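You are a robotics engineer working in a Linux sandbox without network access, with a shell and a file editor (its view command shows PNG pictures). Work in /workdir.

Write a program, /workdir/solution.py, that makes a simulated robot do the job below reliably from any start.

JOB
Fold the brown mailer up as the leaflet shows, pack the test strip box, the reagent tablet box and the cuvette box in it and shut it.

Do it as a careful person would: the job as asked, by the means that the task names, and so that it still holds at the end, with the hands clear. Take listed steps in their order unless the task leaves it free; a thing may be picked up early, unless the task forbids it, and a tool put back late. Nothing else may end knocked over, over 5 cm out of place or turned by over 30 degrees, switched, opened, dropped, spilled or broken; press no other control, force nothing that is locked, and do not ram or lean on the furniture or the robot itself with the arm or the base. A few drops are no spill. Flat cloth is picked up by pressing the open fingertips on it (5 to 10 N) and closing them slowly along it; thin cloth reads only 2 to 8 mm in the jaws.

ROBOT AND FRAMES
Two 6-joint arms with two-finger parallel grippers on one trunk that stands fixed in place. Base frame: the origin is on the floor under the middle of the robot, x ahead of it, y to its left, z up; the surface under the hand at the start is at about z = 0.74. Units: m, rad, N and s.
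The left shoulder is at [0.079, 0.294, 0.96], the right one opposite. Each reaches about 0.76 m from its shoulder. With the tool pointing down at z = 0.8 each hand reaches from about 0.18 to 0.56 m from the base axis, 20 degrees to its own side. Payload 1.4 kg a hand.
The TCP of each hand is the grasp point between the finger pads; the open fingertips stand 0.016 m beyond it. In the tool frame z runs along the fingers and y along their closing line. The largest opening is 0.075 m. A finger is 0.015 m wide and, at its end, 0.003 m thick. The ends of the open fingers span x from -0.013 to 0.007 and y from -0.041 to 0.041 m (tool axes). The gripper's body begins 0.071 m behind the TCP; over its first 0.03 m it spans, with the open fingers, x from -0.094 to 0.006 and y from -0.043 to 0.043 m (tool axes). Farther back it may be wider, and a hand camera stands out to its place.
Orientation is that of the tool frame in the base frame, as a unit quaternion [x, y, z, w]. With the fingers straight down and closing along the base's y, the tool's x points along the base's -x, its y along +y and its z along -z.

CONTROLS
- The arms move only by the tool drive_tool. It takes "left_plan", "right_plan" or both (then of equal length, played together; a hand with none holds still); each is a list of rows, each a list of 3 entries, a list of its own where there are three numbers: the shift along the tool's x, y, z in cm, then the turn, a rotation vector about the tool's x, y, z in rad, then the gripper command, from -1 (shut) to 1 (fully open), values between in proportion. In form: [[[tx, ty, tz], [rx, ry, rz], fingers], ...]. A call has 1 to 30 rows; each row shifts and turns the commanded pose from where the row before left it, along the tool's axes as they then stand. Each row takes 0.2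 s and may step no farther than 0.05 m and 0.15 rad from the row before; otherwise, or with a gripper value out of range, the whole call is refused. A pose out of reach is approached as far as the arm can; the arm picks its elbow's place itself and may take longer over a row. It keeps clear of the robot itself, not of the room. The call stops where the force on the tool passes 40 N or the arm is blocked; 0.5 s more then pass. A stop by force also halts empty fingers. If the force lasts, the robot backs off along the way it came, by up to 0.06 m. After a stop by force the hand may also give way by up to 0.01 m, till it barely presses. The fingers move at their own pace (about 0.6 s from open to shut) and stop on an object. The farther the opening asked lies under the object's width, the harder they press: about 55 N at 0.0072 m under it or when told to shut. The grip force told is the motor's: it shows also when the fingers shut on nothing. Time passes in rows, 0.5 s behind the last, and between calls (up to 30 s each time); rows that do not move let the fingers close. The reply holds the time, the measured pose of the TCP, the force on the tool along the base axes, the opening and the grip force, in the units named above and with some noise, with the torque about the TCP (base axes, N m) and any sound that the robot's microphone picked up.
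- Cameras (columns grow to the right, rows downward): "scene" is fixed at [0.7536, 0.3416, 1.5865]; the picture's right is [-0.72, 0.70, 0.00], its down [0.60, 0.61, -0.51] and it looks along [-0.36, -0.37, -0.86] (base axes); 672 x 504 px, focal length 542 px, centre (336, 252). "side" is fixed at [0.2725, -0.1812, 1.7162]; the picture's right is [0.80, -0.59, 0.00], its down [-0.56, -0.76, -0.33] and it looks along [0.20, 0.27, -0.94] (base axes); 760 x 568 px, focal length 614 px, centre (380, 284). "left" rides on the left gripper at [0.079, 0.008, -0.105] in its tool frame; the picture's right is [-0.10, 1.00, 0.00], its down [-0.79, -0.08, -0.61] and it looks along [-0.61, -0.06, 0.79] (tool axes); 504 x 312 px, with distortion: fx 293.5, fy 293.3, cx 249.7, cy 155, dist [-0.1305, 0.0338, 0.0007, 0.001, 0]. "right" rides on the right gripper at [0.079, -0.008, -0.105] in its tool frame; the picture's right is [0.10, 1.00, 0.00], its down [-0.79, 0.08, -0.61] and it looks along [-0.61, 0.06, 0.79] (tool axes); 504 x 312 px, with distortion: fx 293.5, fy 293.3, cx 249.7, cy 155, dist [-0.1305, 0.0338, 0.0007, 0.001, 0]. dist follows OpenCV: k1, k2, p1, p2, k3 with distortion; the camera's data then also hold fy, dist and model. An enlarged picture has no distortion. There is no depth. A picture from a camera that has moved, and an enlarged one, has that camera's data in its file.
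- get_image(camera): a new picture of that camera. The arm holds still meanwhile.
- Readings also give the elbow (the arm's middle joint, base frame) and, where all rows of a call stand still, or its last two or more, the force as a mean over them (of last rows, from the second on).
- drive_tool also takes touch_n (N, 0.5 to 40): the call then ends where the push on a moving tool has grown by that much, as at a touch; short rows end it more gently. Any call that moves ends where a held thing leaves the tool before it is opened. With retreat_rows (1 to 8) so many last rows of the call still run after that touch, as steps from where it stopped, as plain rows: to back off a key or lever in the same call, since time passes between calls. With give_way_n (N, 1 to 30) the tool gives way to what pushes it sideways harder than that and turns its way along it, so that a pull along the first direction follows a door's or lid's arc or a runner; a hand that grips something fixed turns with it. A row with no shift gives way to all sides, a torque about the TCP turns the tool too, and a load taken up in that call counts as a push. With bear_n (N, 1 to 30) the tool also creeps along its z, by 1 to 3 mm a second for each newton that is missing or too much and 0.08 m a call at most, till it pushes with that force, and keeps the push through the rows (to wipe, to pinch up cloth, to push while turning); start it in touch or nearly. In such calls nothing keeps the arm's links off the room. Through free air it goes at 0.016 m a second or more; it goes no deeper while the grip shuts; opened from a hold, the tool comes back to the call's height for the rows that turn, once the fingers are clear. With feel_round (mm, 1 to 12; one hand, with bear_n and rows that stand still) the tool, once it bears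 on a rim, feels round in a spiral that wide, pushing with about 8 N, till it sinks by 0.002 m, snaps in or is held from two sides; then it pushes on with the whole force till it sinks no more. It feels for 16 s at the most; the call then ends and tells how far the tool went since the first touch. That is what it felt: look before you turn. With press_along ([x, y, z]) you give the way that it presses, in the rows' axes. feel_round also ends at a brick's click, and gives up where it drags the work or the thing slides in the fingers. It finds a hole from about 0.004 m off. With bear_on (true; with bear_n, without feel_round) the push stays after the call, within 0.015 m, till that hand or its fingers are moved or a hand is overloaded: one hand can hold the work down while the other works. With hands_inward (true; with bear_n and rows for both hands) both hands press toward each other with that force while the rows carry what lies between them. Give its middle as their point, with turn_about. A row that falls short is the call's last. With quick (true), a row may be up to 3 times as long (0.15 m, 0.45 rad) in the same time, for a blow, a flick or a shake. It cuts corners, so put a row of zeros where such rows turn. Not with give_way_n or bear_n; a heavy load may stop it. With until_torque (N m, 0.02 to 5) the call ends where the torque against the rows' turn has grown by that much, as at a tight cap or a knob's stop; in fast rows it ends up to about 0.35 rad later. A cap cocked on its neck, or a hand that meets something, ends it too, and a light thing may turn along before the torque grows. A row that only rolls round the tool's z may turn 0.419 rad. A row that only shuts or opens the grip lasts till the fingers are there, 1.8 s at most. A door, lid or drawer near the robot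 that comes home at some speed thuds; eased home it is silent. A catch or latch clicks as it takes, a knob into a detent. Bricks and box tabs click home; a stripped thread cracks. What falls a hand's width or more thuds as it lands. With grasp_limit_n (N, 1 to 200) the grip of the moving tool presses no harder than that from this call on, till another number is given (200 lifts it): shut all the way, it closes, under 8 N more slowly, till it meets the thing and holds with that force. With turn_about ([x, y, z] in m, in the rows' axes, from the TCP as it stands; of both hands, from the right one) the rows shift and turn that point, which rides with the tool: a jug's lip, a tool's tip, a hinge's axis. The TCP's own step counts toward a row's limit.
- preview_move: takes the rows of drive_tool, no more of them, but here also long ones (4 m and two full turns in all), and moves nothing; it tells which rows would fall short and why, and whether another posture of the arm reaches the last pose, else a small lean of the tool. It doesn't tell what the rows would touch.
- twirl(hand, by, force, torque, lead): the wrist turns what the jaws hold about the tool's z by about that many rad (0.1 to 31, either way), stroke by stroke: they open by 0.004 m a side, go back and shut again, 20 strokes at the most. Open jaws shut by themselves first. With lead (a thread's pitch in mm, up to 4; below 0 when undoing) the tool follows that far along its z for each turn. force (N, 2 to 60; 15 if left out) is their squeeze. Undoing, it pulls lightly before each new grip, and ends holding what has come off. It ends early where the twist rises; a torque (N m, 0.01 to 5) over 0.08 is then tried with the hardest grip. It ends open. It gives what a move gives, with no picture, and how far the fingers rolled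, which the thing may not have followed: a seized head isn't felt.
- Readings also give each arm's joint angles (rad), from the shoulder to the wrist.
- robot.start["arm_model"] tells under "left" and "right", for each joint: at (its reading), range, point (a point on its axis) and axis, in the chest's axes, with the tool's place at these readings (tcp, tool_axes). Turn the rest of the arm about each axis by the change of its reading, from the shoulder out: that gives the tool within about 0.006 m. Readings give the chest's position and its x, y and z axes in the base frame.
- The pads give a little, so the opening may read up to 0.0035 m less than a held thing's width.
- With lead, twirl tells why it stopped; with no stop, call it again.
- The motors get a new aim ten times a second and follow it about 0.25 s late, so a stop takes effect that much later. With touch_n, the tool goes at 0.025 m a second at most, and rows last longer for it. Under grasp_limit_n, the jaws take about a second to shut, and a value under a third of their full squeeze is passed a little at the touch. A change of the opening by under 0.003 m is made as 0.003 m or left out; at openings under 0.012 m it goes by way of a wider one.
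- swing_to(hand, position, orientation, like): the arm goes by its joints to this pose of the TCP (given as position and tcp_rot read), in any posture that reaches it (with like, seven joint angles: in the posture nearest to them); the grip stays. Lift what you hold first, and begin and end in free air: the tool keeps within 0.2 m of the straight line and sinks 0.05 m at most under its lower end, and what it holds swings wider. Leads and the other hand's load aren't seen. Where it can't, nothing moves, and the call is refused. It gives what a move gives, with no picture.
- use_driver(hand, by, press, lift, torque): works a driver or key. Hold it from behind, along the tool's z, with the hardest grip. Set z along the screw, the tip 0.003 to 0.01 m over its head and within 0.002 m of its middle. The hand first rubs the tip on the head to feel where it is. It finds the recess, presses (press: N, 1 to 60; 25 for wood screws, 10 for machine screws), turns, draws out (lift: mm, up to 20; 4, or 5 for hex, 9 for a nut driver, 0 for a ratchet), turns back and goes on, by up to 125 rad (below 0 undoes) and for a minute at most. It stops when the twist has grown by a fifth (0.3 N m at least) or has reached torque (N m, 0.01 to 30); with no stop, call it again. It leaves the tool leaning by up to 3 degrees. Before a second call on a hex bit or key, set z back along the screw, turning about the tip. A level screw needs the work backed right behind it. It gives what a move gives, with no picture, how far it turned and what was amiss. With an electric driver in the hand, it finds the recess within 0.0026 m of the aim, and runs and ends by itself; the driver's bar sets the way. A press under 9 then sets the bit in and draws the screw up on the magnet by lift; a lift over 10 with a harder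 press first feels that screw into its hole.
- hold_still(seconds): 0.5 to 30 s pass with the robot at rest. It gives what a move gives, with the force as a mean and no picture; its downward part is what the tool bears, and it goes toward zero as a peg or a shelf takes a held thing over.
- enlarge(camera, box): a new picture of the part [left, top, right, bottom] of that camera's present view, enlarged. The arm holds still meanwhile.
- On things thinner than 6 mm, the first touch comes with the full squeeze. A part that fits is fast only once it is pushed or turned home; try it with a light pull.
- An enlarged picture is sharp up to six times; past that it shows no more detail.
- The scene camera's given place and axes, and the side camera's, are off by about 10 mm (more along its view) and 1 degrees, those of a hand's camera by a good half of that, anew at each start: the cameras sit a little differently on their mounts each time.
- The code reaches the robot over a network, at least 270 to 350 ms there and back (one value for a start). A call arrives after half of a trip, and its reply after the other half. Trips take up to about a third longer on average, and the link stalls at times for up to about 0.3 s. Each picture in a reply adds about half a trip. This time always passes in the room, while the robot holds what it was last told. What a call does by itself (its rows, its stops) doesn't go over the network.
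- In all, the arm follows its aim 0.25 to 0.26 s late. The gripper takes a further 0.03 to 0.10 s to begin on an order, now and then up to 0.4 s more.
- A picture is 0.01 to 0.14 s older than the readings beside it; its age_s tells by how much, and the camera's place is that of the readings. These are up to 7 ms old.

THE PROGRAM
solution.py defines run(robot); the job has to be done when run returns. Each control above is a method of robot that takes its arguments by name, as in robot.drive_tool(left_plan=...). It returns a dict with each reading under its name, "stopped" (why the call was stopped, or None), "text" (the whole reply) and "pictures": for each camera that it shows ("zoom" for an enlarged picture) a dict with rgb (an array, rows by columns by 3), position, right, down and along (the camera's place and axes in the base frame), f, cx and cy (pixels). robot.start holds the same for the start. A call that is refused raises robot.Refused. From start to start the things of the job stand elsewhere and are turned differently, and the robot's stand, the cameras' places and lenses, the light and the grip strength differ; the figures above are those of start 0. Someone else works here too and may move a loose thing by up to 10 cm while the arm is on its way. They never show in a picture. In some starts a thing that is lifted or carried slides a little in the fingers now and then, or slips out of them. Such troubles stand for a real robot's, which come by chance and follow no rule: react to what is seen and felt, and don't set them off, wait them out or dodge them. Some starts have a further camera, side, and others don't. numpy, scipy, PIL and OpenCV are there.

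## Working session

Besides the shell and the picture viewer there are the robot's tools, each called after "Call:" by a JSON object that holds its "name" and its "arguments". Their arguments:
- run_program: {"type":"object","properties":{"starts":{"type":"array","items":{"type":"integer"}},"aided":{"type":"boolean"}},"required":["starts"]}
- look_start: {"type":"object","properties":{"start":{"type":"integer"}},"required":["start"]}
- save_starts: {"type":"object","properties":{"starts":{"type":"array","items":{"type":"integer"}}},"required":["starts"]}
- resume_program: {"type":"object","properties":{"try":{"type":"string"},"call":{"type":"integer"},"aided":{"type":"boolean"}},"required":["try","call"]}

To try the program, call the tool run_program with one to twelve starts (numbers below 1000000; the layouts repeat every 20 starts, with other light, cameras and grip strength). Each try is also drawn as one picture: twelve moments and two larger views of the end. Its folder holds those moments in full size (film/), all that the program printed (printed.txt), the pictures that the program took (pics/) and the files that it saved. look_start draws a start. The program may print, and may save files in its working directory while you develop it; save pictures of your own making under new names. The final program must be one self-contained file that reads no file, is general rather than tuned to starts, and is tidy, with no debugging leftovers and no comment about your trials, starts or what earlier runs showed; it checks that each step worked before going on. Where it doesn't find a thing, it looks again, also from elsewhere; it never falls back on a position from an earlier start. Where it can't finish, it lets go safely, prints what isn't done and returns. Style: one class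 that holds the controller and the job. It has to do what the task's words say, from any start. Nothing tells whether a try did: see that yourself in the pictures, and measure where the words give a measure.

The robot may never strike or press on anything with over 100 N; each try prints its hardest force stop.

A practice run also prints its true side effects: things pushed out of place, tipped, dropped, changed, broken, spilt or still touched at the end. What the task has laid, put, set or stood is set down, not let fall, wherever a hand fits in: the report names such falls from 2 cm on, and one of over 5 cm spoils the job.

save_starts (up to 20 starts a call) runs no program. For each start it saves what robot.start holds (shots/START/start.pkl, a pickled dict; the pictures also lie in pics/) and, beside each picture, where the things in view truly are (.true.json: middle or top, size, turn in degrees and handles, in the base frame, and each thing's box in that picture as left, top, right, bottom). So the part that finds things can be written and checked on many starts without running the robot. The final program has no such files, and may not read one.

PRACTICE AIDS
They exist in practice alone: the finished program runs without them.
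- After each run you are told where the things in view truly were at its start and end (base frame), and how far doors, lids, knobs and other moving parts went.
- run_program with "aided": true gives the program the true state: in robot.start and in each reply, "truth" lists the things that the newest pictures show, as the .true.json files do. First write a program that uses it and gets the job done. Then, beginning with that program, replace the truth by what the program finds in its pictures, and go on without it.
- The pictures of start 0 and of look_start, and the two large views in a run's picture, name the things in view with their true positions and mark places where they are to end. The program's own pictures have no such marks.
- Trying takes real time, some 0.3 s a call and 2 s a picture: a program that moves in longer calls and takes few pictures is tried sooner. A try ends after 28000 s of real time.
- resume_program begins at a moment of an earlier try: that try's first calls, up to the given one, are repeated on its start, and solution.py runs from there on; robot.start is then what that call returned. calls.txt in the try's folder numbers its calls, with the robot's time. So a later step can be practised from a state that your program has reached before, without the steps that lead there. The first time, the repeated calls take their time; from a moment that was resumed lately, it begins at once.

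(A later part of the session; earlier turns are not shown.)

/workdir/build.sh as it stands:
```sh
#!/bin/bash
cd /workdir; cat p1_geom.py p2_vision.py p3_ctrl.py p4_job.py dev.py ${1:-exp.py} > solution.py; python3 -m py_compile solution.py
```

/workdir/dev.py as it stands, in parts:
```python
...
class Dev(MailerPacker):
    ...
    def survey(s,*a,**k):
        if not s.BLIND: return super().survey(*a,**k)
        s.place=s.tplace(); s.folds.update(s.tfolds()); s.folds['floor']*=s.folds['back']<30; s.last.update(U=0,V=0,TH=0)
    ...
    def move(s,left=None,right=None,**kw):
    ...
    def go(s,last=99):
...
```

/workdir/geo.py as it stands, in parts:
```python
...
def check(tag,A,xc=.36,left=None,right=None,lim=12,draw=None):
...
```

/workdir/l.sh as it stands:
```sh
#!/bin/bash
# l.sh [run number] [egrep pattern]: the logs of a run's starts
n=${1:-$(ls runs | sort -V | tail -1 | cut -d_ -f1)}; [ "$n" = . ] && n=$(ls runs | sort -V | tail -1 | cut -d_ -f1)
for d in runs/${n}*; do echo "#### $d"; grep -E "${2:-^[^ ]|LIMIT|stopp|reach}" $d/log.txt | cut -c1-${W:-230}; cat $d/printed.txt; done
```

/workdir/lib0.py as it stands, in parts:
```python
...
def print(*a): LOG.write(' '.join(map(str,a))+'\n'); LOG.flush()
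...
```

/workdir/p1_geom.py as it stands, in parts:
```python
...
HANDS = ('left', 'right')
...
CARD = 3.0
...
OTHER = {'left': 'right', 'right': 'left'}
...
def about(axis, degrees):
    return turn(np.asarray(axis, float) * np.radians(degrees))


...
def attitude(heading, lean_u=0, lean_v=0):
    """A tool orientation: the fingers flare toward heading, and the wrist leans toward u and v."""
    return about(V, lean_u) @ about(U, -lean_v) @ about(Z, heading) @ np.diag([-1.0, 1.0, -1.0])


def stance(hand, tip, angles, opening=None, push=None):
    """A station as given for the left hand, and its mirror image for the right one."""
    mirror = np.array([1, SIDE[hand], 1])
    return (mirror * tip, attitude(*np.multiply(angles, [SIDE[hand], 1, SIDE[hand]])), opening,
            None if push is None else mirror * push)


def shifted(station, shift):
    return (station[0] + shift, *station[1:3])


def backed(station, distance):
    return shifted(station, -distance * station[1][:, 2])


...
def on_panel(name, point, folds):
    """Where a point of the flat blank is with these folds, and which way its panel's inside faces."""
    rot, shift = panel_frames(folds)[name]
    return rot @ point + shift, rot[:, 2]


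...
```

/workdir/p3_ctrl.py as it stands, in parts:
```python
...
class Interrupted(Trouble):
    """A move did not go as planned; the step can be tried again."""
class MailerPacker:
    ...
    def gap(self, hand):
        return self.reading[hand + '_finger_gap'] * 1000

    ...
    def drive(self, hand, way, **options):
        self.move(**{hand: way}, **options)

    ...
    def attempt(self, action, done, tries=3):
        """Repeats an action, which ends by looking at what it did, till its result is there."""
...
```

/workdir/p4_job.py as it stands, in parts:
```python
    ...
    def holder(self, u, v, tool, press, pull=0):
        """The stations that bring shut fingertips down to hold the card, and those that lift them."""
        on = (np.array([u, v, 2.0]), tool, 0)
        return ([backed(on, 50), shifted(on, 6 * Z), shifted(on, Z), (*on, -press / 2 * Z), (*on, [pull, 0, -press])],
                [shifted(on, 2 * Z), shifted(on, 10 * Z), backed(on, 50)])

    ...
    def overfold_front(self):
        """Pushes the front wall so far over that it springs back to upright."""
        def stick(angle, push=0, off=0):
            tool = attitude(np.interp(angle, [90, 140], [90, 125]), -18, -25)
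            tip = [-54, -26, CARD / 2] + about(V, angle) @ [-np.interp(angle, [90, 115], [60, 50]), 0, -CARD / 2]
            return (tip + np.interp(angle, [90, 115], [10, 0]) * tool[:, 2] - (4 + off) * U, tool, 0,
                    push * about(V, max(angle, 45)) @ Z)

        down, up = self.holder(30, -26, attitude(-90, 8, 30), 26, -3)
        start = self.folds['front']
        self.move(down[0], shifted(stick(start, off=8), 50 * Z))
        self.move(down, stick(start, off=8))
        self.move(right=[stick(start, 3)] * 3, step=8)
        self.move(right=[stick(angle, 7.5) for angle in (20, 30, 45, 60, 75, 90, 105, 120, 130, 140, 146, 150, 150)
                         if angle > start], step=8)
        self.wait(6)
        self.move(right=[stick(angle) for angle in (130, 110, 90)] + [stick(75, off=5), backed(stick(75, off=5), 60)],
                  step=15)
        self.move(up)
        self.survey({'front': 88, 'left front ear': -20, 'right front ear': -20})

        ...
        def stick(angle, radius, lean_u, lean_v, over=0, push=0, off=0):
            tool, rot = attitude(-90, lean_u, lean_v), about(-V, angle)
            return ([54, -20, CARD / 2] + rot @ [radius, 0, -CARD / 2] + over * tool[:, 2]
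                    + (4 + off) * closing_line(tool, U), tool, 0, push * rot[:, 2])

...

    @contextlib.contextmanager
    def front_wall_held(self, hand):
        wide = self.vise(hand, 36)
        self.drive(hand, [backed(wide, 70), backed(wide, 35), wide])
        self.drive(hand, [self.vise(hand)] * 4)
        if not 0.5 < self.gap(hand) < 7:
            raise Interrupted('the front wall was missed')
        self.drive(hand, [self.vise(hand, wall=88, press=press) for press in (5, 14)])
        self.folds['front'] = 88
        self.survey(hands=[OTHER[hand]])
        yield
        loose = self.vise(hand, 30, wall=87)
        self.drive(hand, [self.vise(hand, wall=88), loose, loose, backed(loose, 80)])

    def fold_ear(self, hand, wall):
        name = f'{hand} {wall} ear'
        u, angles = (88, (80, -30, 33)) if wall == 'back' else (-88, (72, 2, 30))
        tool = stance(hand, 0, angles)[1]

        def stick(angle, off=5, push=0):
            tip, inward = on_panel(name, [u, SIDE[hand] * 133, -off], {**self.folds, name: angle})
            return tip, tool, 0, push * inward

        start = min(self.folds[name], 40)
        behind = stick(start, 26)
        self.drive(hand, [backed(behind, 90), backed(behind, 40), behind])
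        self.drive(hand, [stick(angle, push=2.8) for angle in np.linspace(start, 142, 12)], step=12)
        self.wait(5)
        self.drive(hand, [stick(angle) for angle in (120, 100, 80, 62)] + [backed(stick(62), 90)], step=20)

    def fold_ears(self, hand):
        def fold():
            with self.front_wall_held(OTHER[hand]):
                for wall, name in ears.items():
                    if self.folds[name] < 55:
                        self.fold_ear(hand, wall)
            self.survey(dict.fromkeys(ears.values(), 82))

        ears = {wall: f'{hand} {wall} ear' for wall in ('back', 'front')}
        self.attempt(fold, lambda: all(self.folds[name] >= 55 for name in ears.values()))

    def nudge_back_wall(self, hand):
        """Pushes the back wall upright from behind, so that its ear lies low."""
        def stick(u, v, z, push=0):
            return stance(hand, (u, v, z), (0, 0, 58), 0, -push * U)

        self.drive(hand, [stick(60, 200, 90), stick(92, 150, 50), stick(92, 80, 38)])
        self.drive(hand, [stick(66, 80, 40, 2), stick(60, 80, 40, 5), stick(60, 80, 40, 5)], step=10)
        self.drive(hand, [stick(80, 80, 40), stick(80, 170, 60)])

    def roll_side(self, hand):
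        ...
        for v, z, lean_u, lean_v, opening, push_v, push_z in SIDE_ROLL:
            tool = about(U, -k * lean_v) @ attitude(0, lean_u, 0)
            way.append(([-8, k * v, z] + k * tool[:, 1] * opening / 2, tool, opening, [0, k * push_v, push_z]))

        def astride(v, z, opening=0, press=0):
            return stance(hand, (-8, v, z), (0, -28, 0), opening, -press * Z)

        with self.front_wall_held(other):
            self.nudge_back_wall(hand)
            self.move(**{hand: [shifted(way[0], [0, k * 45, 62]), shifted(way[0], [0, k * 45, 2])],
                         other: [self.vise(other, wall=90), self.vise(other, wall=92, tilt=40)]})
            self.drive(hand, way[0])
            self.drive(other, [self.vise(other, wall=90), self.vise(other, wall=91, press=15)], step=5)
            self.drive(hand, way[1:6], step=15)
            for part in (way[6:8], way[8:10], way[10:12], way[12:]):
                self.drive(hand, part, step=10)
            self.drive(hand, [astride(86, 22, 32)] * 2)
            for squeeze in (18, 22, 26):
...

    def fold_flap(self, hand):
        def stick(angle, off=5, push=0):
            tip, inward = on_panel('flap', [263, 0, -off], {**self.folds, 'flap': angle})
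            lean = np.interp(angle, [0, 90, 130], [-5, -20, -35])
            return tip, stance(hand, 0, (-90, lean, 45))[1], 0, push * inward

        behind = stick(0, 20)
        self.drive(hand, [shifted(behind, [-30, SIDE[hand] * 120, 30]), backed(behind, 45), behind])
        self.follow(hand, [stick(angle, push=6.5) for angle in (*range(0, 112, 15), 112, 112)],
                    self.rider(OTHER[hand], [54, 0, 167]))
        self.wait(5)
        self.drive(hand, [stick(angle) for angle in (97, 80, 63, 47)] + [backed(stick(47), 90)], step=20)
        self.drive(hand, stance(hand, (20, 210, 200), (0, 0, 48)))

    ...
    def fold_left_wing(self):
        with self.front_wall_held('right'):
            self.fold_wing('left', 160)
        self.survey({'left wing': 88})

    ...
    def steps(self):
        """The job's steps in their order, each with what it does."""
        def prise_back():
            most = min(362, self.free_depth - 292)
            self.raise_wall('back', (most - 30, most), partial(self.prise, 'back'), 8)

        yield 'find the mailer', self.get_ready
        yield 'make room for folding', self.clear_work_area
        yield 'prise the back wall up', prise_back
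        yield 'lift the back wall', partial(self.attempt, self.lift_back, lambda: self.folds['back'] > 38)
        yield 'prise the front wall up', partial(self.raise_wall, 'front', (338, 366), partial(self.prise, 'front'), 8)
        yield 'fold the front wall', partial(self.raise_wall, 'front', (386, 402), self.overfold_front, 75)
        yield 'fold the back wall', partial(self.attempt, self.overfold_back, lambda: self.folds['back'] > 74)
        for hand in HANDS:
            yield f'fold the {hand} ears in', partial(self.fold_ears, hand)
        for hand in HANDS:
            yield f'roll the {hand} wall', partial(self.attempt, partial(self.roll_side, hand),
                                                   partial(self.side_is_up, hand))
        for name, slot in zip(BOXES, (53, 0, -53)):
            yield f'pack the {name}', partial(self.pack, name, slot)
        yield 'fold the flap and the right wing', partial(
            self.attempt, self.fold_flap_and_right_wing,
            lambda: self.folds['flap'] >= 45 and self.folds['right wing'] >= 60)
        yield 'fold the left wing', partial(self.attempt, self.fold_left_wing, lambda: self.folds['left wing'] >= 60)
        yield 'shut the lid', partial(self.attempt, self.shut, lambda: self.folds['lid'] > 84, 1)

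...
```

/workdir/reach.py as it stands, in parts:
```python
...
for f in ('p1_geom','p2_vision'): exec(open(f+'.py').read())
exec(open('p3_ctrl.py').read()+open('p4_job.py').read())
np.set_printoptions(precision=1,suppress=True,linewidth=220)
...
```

Call:
{"name": "resume_program", "arguments": {"try": "061_start19", "call": 155, "aided": true}}

```text
start 19: the program ran to its end; ended at 284 s after 19 calls; force stops 0; side effects: kit box is still touched; picture: runs/063_start19/film.png
truly, at the start (base frame, m): brown mailer middle [0.284, -0.007, 0.741], turned -101.0 degrees; test strip box middle [0.465, 0.225, 0.748], turned 109.0 degrees; brown mailer inside top [0.288, -0.008, 0.743], turned -101.0 degrees; reagent tablet box middle [0.216, 0.263, 0.749], turned -5.0 degrees; cuvette box middle [0.356, -0.413, 0.748], turned -119.0 degrees; brown mailer right outer wall middle [0.259, -0.134, 0.741], turned to -0.0 degrees (shut 90.0, open 0.0); brown mailer right wall top middle [0.252, -0.167, 0.741], turned to 0.0 degrees (shut 90.0, open 0.0); brown mailer right front ear middle [0.18, -0.108, 0.741], turned to -0.0 degrees (shut 90.0, open 0.0); brown mailer right back ear middle [0.343, -0.14, 0.741], turned to 0.0 degrees (shut 90.0, open 0.0); brown mailer front wall middle [0.202, 0.009, 0.741], turned to 0.0 degrees (shut 90.0, open 0.0); brown mailer right inner wall middle [0.246, -0.2, 0.741], turned to 0.0 degrees (shut 90.0, open 0.0); brown mailer back wall middle [0.367, -0.024, 0.741], turned to -0.0 degrees (shut 90.0, open 0.0); brown mailer left wall top middle [0.316, 0.152, 0.741], turned to 0.0 degrees (shut 90.0, open 0.0); brown mailer left inner wall middle [0.323, 0.185, 0.741], turned to 0.0 degrees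 (shut 90.0, open 0.0); brown mailer left outer wall middle [0.31, 0.119, 0.741], turned to -0.0 degrees (shut 90.0, open 0.0); brown mailer left front ear middle [0.226, 0.125, 0.741], turned to -0.0 degrees (shut 90.0, open 0.0)
truly, at the end (base frame, m): brown mailer middle [0.392, 0.002, 0.741], turned -89.0 degrees; test strip box middle [0.379, 0.433, 0.748], turned 91.0 degrees; brown mailer inside top [0.396, 0.002, 0.743], turned -89.0 degrees; reagent tablet box middle [0.488, 0.433, 0.749], turned -90.0 degrees; cuvette box middle [0.356, -0.413, 0.748], turned -119.0 degrees; brown mailer back wall middle [0.467, 0.003, 0.764], turned to 46.3 degrees (shut 90.0, open 0.0); brown mailer front wall middle [0.317, 0.001, 0.764], turned to 47.0 degrees (shut 90.0, open 0.0); brown mailer right front ear middle [0.319, -0.118, 0.763], turned to 0.2 degrees (shut 90.0, open 0.0); brown mailer right outer wall middle [0.393, -0.127, 0.742], turned to 0.1 degrees (shut 90.0, open 0.0); brown mailer right back ear middle [0.467, -0.116, 0.763], turned to 0.0 degrees (shut 90.0, open 0.0); brown mailer lid middle [0.524, 0.004, 0.824], turned to 0.0 degrees (shut 90.0, open 0.0); brown mailer right wall top middle [0.394, -0.161, 0.742], turned to 0.8 degrees (shut 90.0, open 0.0); brown mailer left back ear middle [0.464, 0.122, 0.763], turned to 1.2 degrees (shut 90.0, open 0.0); brown mailer left outer wall middle [0.39, 0.131, 0.742], turned to 0.1 degrees (shut 90.0, open 0.0); brown mailer right lid wing middle [0.526, -0.106, 0.824], turned to 0.0 degrees (shut 90.0, open 0.0); brown mailer left front ear middle [0.316, 0.119, 0.763], turned to 1.0 degrees (shut 90.0, open 0.0)
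truly, parts that move: brown mailer right outer wall turns from 90 (shut) to 0 (open) degrees: -0 at the start, -0.1 to 0.1 on the way, 0.1 at the end; brown mailer right wall top turns from 90 (shut) to 0 (open) degrees: 0 at the start, 0 to 0.8 on the way, 0.8 at the end; brown mailer right front ear turns from 90 (shut) to 0 (open) degrees: -0 at the start, -0 to 0.2 on the way, 0.2 at the end; brown mailer right back ear turns from 90 (shut) to 0 (open) degrees: 0 at the start, -0.1 to 0 on the way, 0 at the end; brown mailer front wall turns from 90 (shut) to 0 (open) degrees: 0 at the start, 0 to 93.3 on the way, 47 at the end; brown mailer right inner wall turns from 90 (shut) to 0 (open) degrees: 0 at the start, 0 to 0 on the way, -0 at the end; brown mailer back wall turns from 90 (shut) to 0 (open) degrees: -0 at the start, -0 to 99 on the way, 46.3 at the end; brown mailer left wall top turns from 90 (shut) to 0 (open) degrees: 0 at the start, 0 to 0.7 on the way, 0.7 at the end
```

```bash
cd /workdir; W=130 ./l.sh . . | cut -c1-130
```

```text
#### runs/063_start19
  #156 drag:958 |l [374 142   1] e[-10.2   7.1  -1.4] F[-7  0  9] g0.0 |r [ 379 -140    1] e[-5.  -4.9 -1.3] F[-6  0  5] g0.0 > fr
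  #157 drag:960 |l [382 137  50] e[-2.   1.6 -1.6] F[ 1  0 -2] g0.0 |r [ 385 -136   51] e[ 1.1 -0.7 -1.1] F[ 1  0 -1] g0.0 > U=38
  #158 run:1418 |l [-30 162 168] e[ 0.2  1.8 -1.6] F[-2  0 -2] g0.0 |r [ -29 -159  170] e[ 1.1  0.8 -0.2] F[-1  0 -1] g0.0 > 
14.1 [389.1  -0.4   0.4]
  #159 run:1425 |l [37  1 45] e[ 1.3  2.4 -0.2] F[-6  3  1] g0.0 |r [-120  -19   59] e[1.6 2.3 2.5] F[ 0 -1  3] g0.0 > 
  #160 run:1426 |l [ 25 -20  -1] e[-5.4  6.  -3.4] F[ 2  0 25] g0.0 |r [-120  -20    9] e[1.3 2.2 2.9] F[1 0 1] g0.0 > 
  #161 run:1427 |r [-113  -18    8] e[0.7 3.7 2.3] F[-5 -3  1] g0.0 > front=12
  #162 run:1429 |r [-110  -18   14] e[1.7 3.7 2.1] F[-7 -1  5] g0.0 > front=17
P 20 17.4 r 57.55137843642606 n -4.8785337934114
  #163 run:1429 |r [-107  -18   24] e[1.1 4.  2.2] F[-9 -3  0] g0.0 > front=27
P 30 26.8 r 57.21262812323127 n -3.949291591984202
  #164 run:1429 |r [-100  -18   35] e[-1.1  4.   0.9] F[-8 -1 -1] g0.0 > front=39
P 45 39.1 r 56.7101980101286 n -2.7921630878059616
  #165 run:1429 |r [-87 -18  47] e[-0.1  4.   3.1] F[-12  -4   6] g0.0 > front=56
P 60 56.4 r 56.06490024246556 n -1.8938132344030174
  #166 run:1429 |r [-62 -18  57] e[9.8 4.1 6.9] F[-5 -2 -2] g0.0 > front=82
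P 75 82.1 r 56.46738319548555 n -0.6055284885036961
  #167 run:1429 |r [-51 -18  60] e[12.5  3.9  7.7] F[-6 -2  0] g0.0 > front=93
P 83 93.3 r 58.45087071082928 n -0.8485764190431392
  #168 run:1429 |r [-34 -18  65] e[22.4  4.2 12.3] F[-2 -2  2] g0.0 > front=51
P 90 51.3 r 37.34802026039515 n 55.212926585517806
  #169 run:1429 |r [-27 -18  66] e[23.7  4.5 14.1] F[2 1 0] g0.0 > front=47
P 97 47.0 r 28.82110750466716 n 64.11523893776031
  #170 run:1429 |r [-22 -22  63] e[22.1  2.  12.3] F[-2  0  2] g0.0 > 
P 105 47.0 r 23.232912728890533 n 65.07080348924006
  #171 run:1429 |r [-20 -25  59] e[19.8  0.3 10.9] F[0 0 3] g0.0 > 
P 112 47.0 r 19.231671054081154 n 64.2577160277108
  #172 run:1429 |r [-18 -27  52] e[15.8 -1.1  6.7] F[-3 -2  2] g0.0 > 
P 120 47.0 r 12.883841075173484 n 60.588168254501205
  #173 run:1429 |r [-16 -29  45] e[11.5 -2.9  4.6] F[0 1 1] g0.0 > 
P 130 47.0 r 5.820257078839312 n 58.01473269937165
  #174 run:1429 |r [-14 -31  36] e[ 6.3 -5.   0.8] F[1 1 2] g0.0 > 
P 140 47.0 r -2.052454726924974 n 52.21955628125017
```

```bash
cd /workdir; python3 - <<'EOF'
s=open('p4_job.py').read()
a=s.index("        def stick(angle, push=0, off=0):\n            tool = attitude(np.interp(angle, [90, 140]"); b=s.index("        down, up = self.holder(30, -26")
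s=s[:a]+'''        def stick(angle, push=0, off=0):
            tool = attitude(np.interp(angle, [90, 140], [90, 125]), -18, -25)
            radius, over = np.interp(angle, [90, 115], [60, 50]), np.interp(angle, [45, 75, 90, 120], [11, 18, 18, 0])
            tip = [-54, -28, CARD / 2] + about(V, angle) @ [-radius, 0, -CARD / 2]
            return tip + over * tool[:, 2] - (4 + off) * U, tool, 0, push * about(V, max(angle, 45)) @ Z

'''+s[b:]
s=s.replace('''        self.move(right=[stick(angle, 7.5) for angle in (20, 30, 45, 60, 75, 90, 105, 120, 130, 140, 146, 150, 150)
                         if angle > start], step=8)''','''        self.move(right=[stick(angle, 6 if 60 < angle < 125 else 7.5)
                         for angle in (20, 30, 45, 60, 75, 90, 105, 120, 130, 140, 146, 150, 150) if angle > start], step=8)''')
open('p4_job.py','w').write(s)
EOF
cat > g.py <<'EOF'
import geo, io, contextlib, re
exec(open('/workdir/p1_geom.py').read())
np.set_printoptions(precision=1,suppress=True,linewidth=220)
KEY={'front':'F','back':'B','lid':'lid','flap':'flap'}
for h in HANDS:
    for a,b in (('front ear','fe'),('back ear','be'),('outer','o'),('top','t'),('inner','i'),('wing','w')): KEY[f'{h} {a}']=h[0]+b
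def chk(tag,folds,left=None,right=None,xc=.39,lim=12,draw=None):
    b=io.StringIO()
    with contextlib.redirect_stdout(b): geo.check(tag,{KEY[k]:v for k,v in folds.items()},xc,left and left[:3],right and right[:3],lim,draw)
    return b.getvalue().rstrip()
EOF
cat > t.py <<'EOF'
exec(open('g.py').read())
hand='left'; name='left back ear'
vise=stance('right',(54,72,118),(-90,0,70),3)
for u,w,ang in ((88,133,(80,-30,33)),(84,135,(80,-30,45)),(84,135,(80,-20,45)),(82,135,(80,-25,55)),(82,135,(60,-25,50)),(82,135,(80,-35,45))):
    print(u,w,ang); tool=stance(hand,0,ang)[1]
    for a,off in ((-11,26),(-11,5),(20,5),(50,5),(80,5),(110,5),(140,5)):
        f={'front':87,'back':88,'lid':2,'left wing':13,name:a}
        tip=on_panel(name,[u,w,-off],f)[0]
        print('  ',chk(f'{a}',f,(tip,tool,0),vise))
EOF
python3 t.py
```

```text
88 133 (80, -30, 33)
   -11        | l lbe=7 | r lid=-1 flap=7 rw=-1 | hh=inf
   -11        | l lbe=-1 | r lid=-1 flap=7 rw=-1 | hh=inf
   20         | l lbe=-1 | r lid=-1 flap=7 rw=-1 | hh=inf
   50         | l lbe=-1 | r lid=-1 flap=7 rw=-1 | hh=inf
   80         | l lbe=-0 | r lid=-1 flap=7 rw=-1 | hh=inf
   110        | l lbe=0 | r lid=-1 flap=7 rw=-1 | hh=inf
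   140        | l lbe=2 lw=6B | r lid=-1 flap=7 rw=-1 | hh=inf
84 135 (80, -30, 45)
   -11        | l table=6 lbe=6 | r lid=-1 flap=7 rw=-1 | hh=inf
   -11        | l table=7 lbe=-1 | r lid=-1 flap=7 rw=-1 | hh=inf
   20         | l table=7 lbe=-1 | r lid=-1 flap=7 rw=-1 | hh=inf
   50         | l table=8 lbe=-1 li=9 | r lid=-1 flap=7 rw=-1 | hh=inf
   80         | l table=8 lbe=0 li=6 | r lid=-1 flap=7 rw=-1 | hh=inf
   110        | l table=8 lbe=1 li=6 | r lid=-1 flap=7 rw=-1 | hh=inf
   140        | l table=8 lbe=3 lt=10 li=5 lw=9B | r lid=-1 flap=7 rw=-1 | hh=inf
84 135 (80, -20, 45)
   -11        | l table=4 lbe=10 | r lid=-1 flap=7 rw=-1 | hh=inf
   -11        | l table=5 lbe=-1 | r lid=-1 flap=7 rw=-1 | hh=inf
   20         | l table=6 lbe=-1 li=11 | r lid=-1 flap=7 rw=-1 | hh=inf
   50         | l table=6 lbe=-1 li=8 | r lid=-1 flap=7 rw=-1 | hh=inf
   80         | l table=7 lbe=0 li=4 | r lid=-1 flap=7 rw=-1 | hh=inf
   110        | l table=7 lbe=1 li=4 | r lid=-1 flap=7 rw=-1 | hh=inf
   140        | l table=7 lbe=2 lo=11 lt=9 li=4 lw=-0B | r lid=-1 flap=7 rw=-1 | hh=inf
82 135 (80, -25, 55)
   -11        | l table=-14 lbe=10 | r lid=-1 flap=7 rw=-1 | hh=inf
   -11        | l table=-13 lbe=-1 | r lid=-1 flap=7 rw=-1 | hh=inf
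   20         | l table=-12 lbe=-1 li=4 | r lid=-1 flap=7 rw=-1 | hh=inf
   50         | l table=-12 lbe=-1 li=-1 | r lid=-1 flap=7 rw=-1 | hh=inf
   80         | l table=-11 lbe=1 lt=11 li=-1 | r lid=-1 flap=7 rw=-1 | hh=inf
   110        | l table=-11 lbe=2 lo=5 lt=2 li=-1 | r lid=-1 flap=7 rw=-1 | hh=inf
   140        | l table=-11 lbe=3 lo=-1 lt=-1 li=-1 lw=7B | r lid=-1 flap=7 rw=-1 | hh=inf
82 135 (60, -25, 50)
   -11        | l table=12 lbe=10 | r lid=-1 flap=7 rw=-1 | hh=inf
   -11        | l lbe=-1 | r lid=-1 flap=7 rw=-1 | hh=inf
   20         | l lbe=-1 | r lid=-1 flap=7 rw=-1 | hh=inf
   50         | l lbe=-1 | r lid=-1 flap=7 rw=-1 | hh=inf
   80         | l lbe=0 | r lid=-1 flap=7 rw=-1 | hh=inf
   110        | l lbe=2 li=11B | r lid=-1 flap=7 rw=-1 | hh=inf
   140        | l lbe=2 li=11B lw=2B | r lid=-1 flap=7 rw=-1 | hh=inf
82 135 (80, -35, 45)
   -11        | l table=5 lbe=5 | r lid=-1 flap=7 rw=-1 | hh=inf
   -11        | l table=6 lbe=-1 | r lid=-1 flap=7 rw=-1 | hh=inf
   20         | l table=6 lbe=-1 | r lid=-1 flap=7 rw=-1 | hh=inf
   50         | l table=7 lbe=-1 li=8 | r lid=-1 flap=7 rw=-1 | hh=inf
   80         | l table=8 lbe=0 li=5 | r lid=-1 flap=7 rw=-1 | hh=inf
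   110        | l table=8 lfe=12B lbe=1 li=5 | r lid=-1 flap=7 rw=-1 | hh=inf
   140        | l table=7 lfe=10B lbe=3 lo=11 lt=9 li=4 | r lid=-1 flap=7 rw=-1 | hh=inf
```

```bash
cd /workdir; python3 - <<'EOF'
s=open('p4_job.py').read()
a=s.index("    @contextlib.contextmanager\n    def lid_held"); b=s.index("    def fold_flap(self")
s=s[:a]+s[b:]
lid='''    @contextlib.contextmanager
    def lid_held(self, hand, wall=90, press=0):
        """Pinches the lid from the side, over its wing, and holds it in line with the back wall."""
        def jaws(opening, angle=wall, press=0):
            bend = about(V, 90 - angle)
            tip, tool = stance(hand, (0, 72, 117), (-90, 0, 70))[:2]
            return [54, 0, CARD / 2] + bend @ tip, bend @ tool, opening, -press * Z

        found = self.folds['back'] + self.folds['lid'] / 2
        wide = jaws(40, found)
        self.drive(hand, [shifted(backed(wide, 110), [-40, 0, 20]), backed(wide, 100), backed(wide, 40), wide])
        self.drive(hand, [jaws(0, found)] * 4)
        if not 0.5 < self.gap(hand) < 7:
            raise Interrupted('the lid was missed')
        self.drive(hand, jaws(0, press=press))
        self.folds['lid'] = 0
        yield
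        self.drive(hand, [jaws(0)] + [jaws(24)] * 3 + [backed(jaws(24), 100)])

'''
s=s.replace("    def fold_ear(self, hand, wall):",lid+"    def fold_ear(self, hand, wall):")
a=s.index("    def fold_ears(self, hand):"); b=s.index("    def nudge_back_wall")
s=s[:a]+'''    def fold_in(self, hand, wall):
        """Folds an ear in while the other hand keeps the ear's wall from giving way."""
        def fold():
            with self.lid_held(other, 87, 4) if wall == 'back' else self.front_wall_held(other):
                self.fold_ear(hand, wall)
            self.survey({name: 82})

        name, other = f'{hand} {wall} ear', OTHER[hand]
        self.attempt(fold, lambda: self.folds[name] >= 55)

'''+s[b:]
s=s.replace('''        for hand in HANDS:
            yield f'fold the {hand} ears in', partial(self.fold_ears, hand)
''','''        for wall in ('front', 'back'):
            for hand in HANDS:
                yield f'fold the {hand} {wall} ear in', partial(self.fold_in, hand, wall)
''')
s=s.replace('''        self.folds['front'] = 88
        self.survey(hands=[OTHER[hand]])
        yield''','''        self.folds['front'] = 88
        yield''')
s=s.replace('''            self.nudge_back_wall(hand)
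''','''            self.survey(hands=[hand])
            if self.folds['back'] < 83:
                self.nudge_back_wall(hand)
''')
s=s.replace('''        with self.front_wall_held('right'):
            self.fold_wing''','''        with self.front_wall_held('right'):
            self.survey(hands=['left'])
            self.fold_wing''')
open('p4_job.py','w').write(s)
EOF
cat > exp.py <<'EOF'
def run(robot):
    Dev.TRUTH=True
    Dev(robot,'061_start16/ck7').go()
EOF
./build.sh
```

```text
(no output)
```

Call:
{"name": "resume_program", "arguments": {"try": "061_start16", "call": 191, "aided": true}}

```text
start 16: the program ran to its end; ended at 710 s after 198 calls; force stops 0; side effects: none; picture: runs/064_start16/film.png
truly, at the start (base frame, m): brown mailer middle [0.356, 0.009, 0.741], turned -85.0 degrees; test strip box middle [0.516, 0.378, 0.748], turned 173.0 degrees; brown mailer inside top [0.36, 0.01, 0.743], turned -85.0 degrees; reagent tablet box middle [0.301, 0.296, 0.749], turned -110.0 degrees; cuvette box middle [0.278, -0.244, 0.748], turned -64.0 degrees; brown mailer right outer wall middle [0.367, -0.119, 0.741], turned to -0.0 degrees (shut 90.0, open 0.0); brown mailer right front ear middle [0.284, -0.117, 0.741], turned to -0.0 degrees (shut 90.0, open 0.0); brown mailer right wall top middle [0.371, -0.153, 0.741], turned to 0.0 degrees (shut 90.0, open 0.0); brown mailer left inner wall middle [0.338, 0.204, 0.741], turned to 0.0 degrees (shut 90.0, open 0.0); brown mailer right inner wall middle [0.374, -0.186, 0.741], turned to 0.0 degrees (shut 90.0, open 0.0); brown mailer front wall middle [0.272, 0.002, 0.741], turned to 0.0 degrees (shut 90.0, open 0.0); brown mailer right back ear middle [0.449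, -0.102, 0.741], turned to 0.0 degrees (shut 90.0, open 0.0); brown mailer left wall top middle [0.341, 0.171, 0.741], turned to 0.0 degrees (shut 90.0, open 0.0); brown mailer back wall middle [0.44, 0.017, 0.741], turned to -0.0 degrees (shut 90.0, open 0.0); brown mailer left outer wall middle [0.344, 0.138, 0.741], turned to -0.0 degrees (shut 90.0, open 0.0); brown mailer left back ear middle [0.428, 0.135, 0.741], turned to 0.0 degrees (shut 90.0, open 0.0)
truly, at the end (base frame, m): brown mailer middle [0.389, -0.003, 0.741], turned -88.0 degrees; test strip box middle [0.382, 0.05, 0.751], turned 94.0 degrees; brown mailer inside top [0.393, -0.003, 0.743], turned -88.0 degrees; reagent tablet box middle [0.496, 0.428, 0.749], turned -90.0 degrees; cuvette box middle [0.383, -0.429, 0.748], turned -89.0 degrees; brown mailer right lid wing middle [0.447, -0.11, 0.855], turned to 0.1 degrees (shut 90.0, open 0.0); brown mailer left lid wing middle [0.435, 0.108, 0.855], turned to 9.2 degrees (shut 90.0, open 0.0); brown mailer right wall top middle [0.393, -0.098, 0.803], turned to 80.1 degrees (shut 90.0, open 0.0); brown mailer left wall top middle [0.385, 0.092, 0.803], turned to 80.1 degrees (shut 90.0, open 0.0); brown mailer right outer wall middle [0.393, -0.102, 0.772], turned to 89.6 degrees (shut 90.0, open 0.0); brown mailer right front ear middle [0.363, -0.1, 0.77], turned to 89.5 degrees (shut 90.0, open 0.0); brown mailer right inner wall middle [0.392, -0.095, 0.774], turned to 99.2 degrees (shut 90.0, open 0.0); brown mailer left front ear middle [0.355, 0.091, 0.77], turned to 89.5 degrees (shut 90.0, open 0.0); brown mailer left outer wall middle [0.384, 0.095, 0.772], turned to 89.6 degrees (shut 90.0, open 0.0); brown mailer left inner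 wall middle [0.385, 0.088, 0.774], turned to 99.2 degrees (shut 90.0, open 0.0); brown mailer tuck flap middle [0.442, -0.001, 0.934], turned to 0.6 degrees (shut 90.0, open 0.0)
truly, parts that move: brown mailer right outer wall turns from 90 (shut) to 0 (open) degrees: -0 at the start, -0.1 to 90.4 on the way, 89.6 at the end; brown mailer right front ear turns from 90 (shut) to 0 (open) degrees: -0 at the start, -28.3 to 149.1 on the way, 89.5 at the end; brown mailer right wall top turns from 90 (shut) to 0 (open) degrees: 0 at the start, 0 to 99.1 on the way, 80.1 at the end; brown mailer left inner wall turns from 90 (shut) to 0 (open) degrees: 0 at the start, 0 to 110 on the way, 99.2 at the end; brown mailer right inner wall turns from 90 (shut) to 0 (open) degrees: 0 at the start, 0 to 110.5 on the way, 99.2 at the end; brown mailer front wall turns from 90 (shut) to 0 (open) degrees: 0 at the start, 0 to 147.2 on the way, 90.6 at the end; brown mailer right back ear turns from 90 (shut) to 0 (open) degrees: 0 at the start, -26.7 to 152.2 on the way, 89.5 at the end; brown mailer left wall top turns from 90 (shut) to 0 (open) degrees: 0 at the start, 0 to 90.8 on the way, 80.1 at the end
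```

```bash
cd /workdir; W=200 ./l.sh . '^(==|X|S|E|B)|LIMIT'
```

```text
#### runs/064_start16
== 7 fold the left front ear in: call 191 t 339 real 445
S #208 [390.7  -2.2  -0.4] err [ 0.1 -1.1 -0.5] rfe=-13 front=87 rbe=-11 back=85 lbe=-11 lfe=90(84) lw=9 lid=3
== 8 fold the right front ear in: call 208 t 375 real 520
S #225 [391.6  -0.3   1.3] err [-0.1 -1.1  0.2] rfe=87(84) front=87 rbe=-11 back=84 lbe=-11 lfe=90 lw=9 lid=3
== 9 fold the left back ear in: call 225 t 413 real 596
S #242 [386.9  -1.7   1.4] err [ 0.2 -0.5  0.3] rfe=87 front=87 rbe=-11 back=84 lbe=86 lfe=90 lw=9 lid=3
== 10 fold the right back ear in: call 242 t 452 real 671
S #259 [381.8  -0.2   0.5] err [ 0.1 -1.  -0.6] rfe=87 front=87 rbe=88(91) back=85 lbe=86 lfe=89 lw=9 lid=2
== 11 roll the left wall: call 259 t 491 real 741
S #268 [383.7  -0.2   1.6] err [ 0.1 -1.1 -0.5] rfe=87 front=87 rbe=88 back=84 lbe=86 lfe=89 lw=9
S #294 [387.1  -2.3   2.1] err [ 0.4 -1.1  0. ] rfe=87 li=99 front=90 rbe=88 lt=80 back=88 lo=90 lbe=90 lfe=90 lw=9 lid=2
== 12 roll the right wall: call 294 t 553 real 862
S #303 [385.2  -0.8   1.9] err [ 1.5  1.4 -0.2] rfe=87 li=99 front=90 rbe=88 lt=80 back=88 lo=90 lbe=90 lfe=90 lw=9
S #331 [382.1  -2.    2.7] err [ 0.4 -0.8 -0.4] ro=90 rfe=90 rt=80 li=99 ri=99 front=91 rbe=90 lt=80 back=88 lo=90 lbe=90 lfe=90 lw=9 lid=2
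== 13 pack the test strip box: call 331 t 617 real 993
B #333 tsb 0.85 [385.8 428.1  -1.5] err [ 4.1  0.2 -1.6]
B #339 tsb 0.51 [394.3  48.5 -11. ] err [ 20.6  -3.4 -15.1]
B search {'tsb': (2, [array([390.5,  77.6,   0.5])]), 'rtb': (2, [array([491.8, 428.2,  -0.5])]), 'cb': (1, [array([ 376.6, -425.5,    1.5])])}
B #355 tsb
B #357 tsb
B search {'tsb': (2, [array([391.4,  72.4,   2.5])]), 'rtb': (2, [array([491.8, 428.1,  -0.5])]), 'cb': (1, [array([ 376.7, -425.4,    1. ])])}
B #373 tsb
B #375 tsb
B search {'tsb': (3, [array([390.2,  66.6,   3. ])]), 'rtb': (2, [array([492., 428.,   0.])]), 'cb': (1, [array([ 376.5, -424.5,   -0.5])])}
X FAILED pack the test strip box Trouble('the test strip box was not found')
```

```bash
cd /workdir && wc -l p1_geom.py p2_vision.py p3_ctrl.py p4_job.py dev.py exp.py && cat exp.py && ls runs | tail -20
```

```text
  194 p1_geom.py
  318 p2_vision.py
  258 p3_ctrl.py
  548 p4_job.py
  104 dev.py
    3 exp.py
 1425 total
def run(robot):
    Dev.TRUTH=True
    Dev(robot,'061_start16/ck7').go()
054_start16
055_start16
056_start15
056_start16
056_start2
057_start15
057_start16
057_start2
058_start15
058_start16
059_start15
059_start16
060_start19
061_start15
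061_start16
061_start19
061_start2
062_start19
063_start19
064_start16
```

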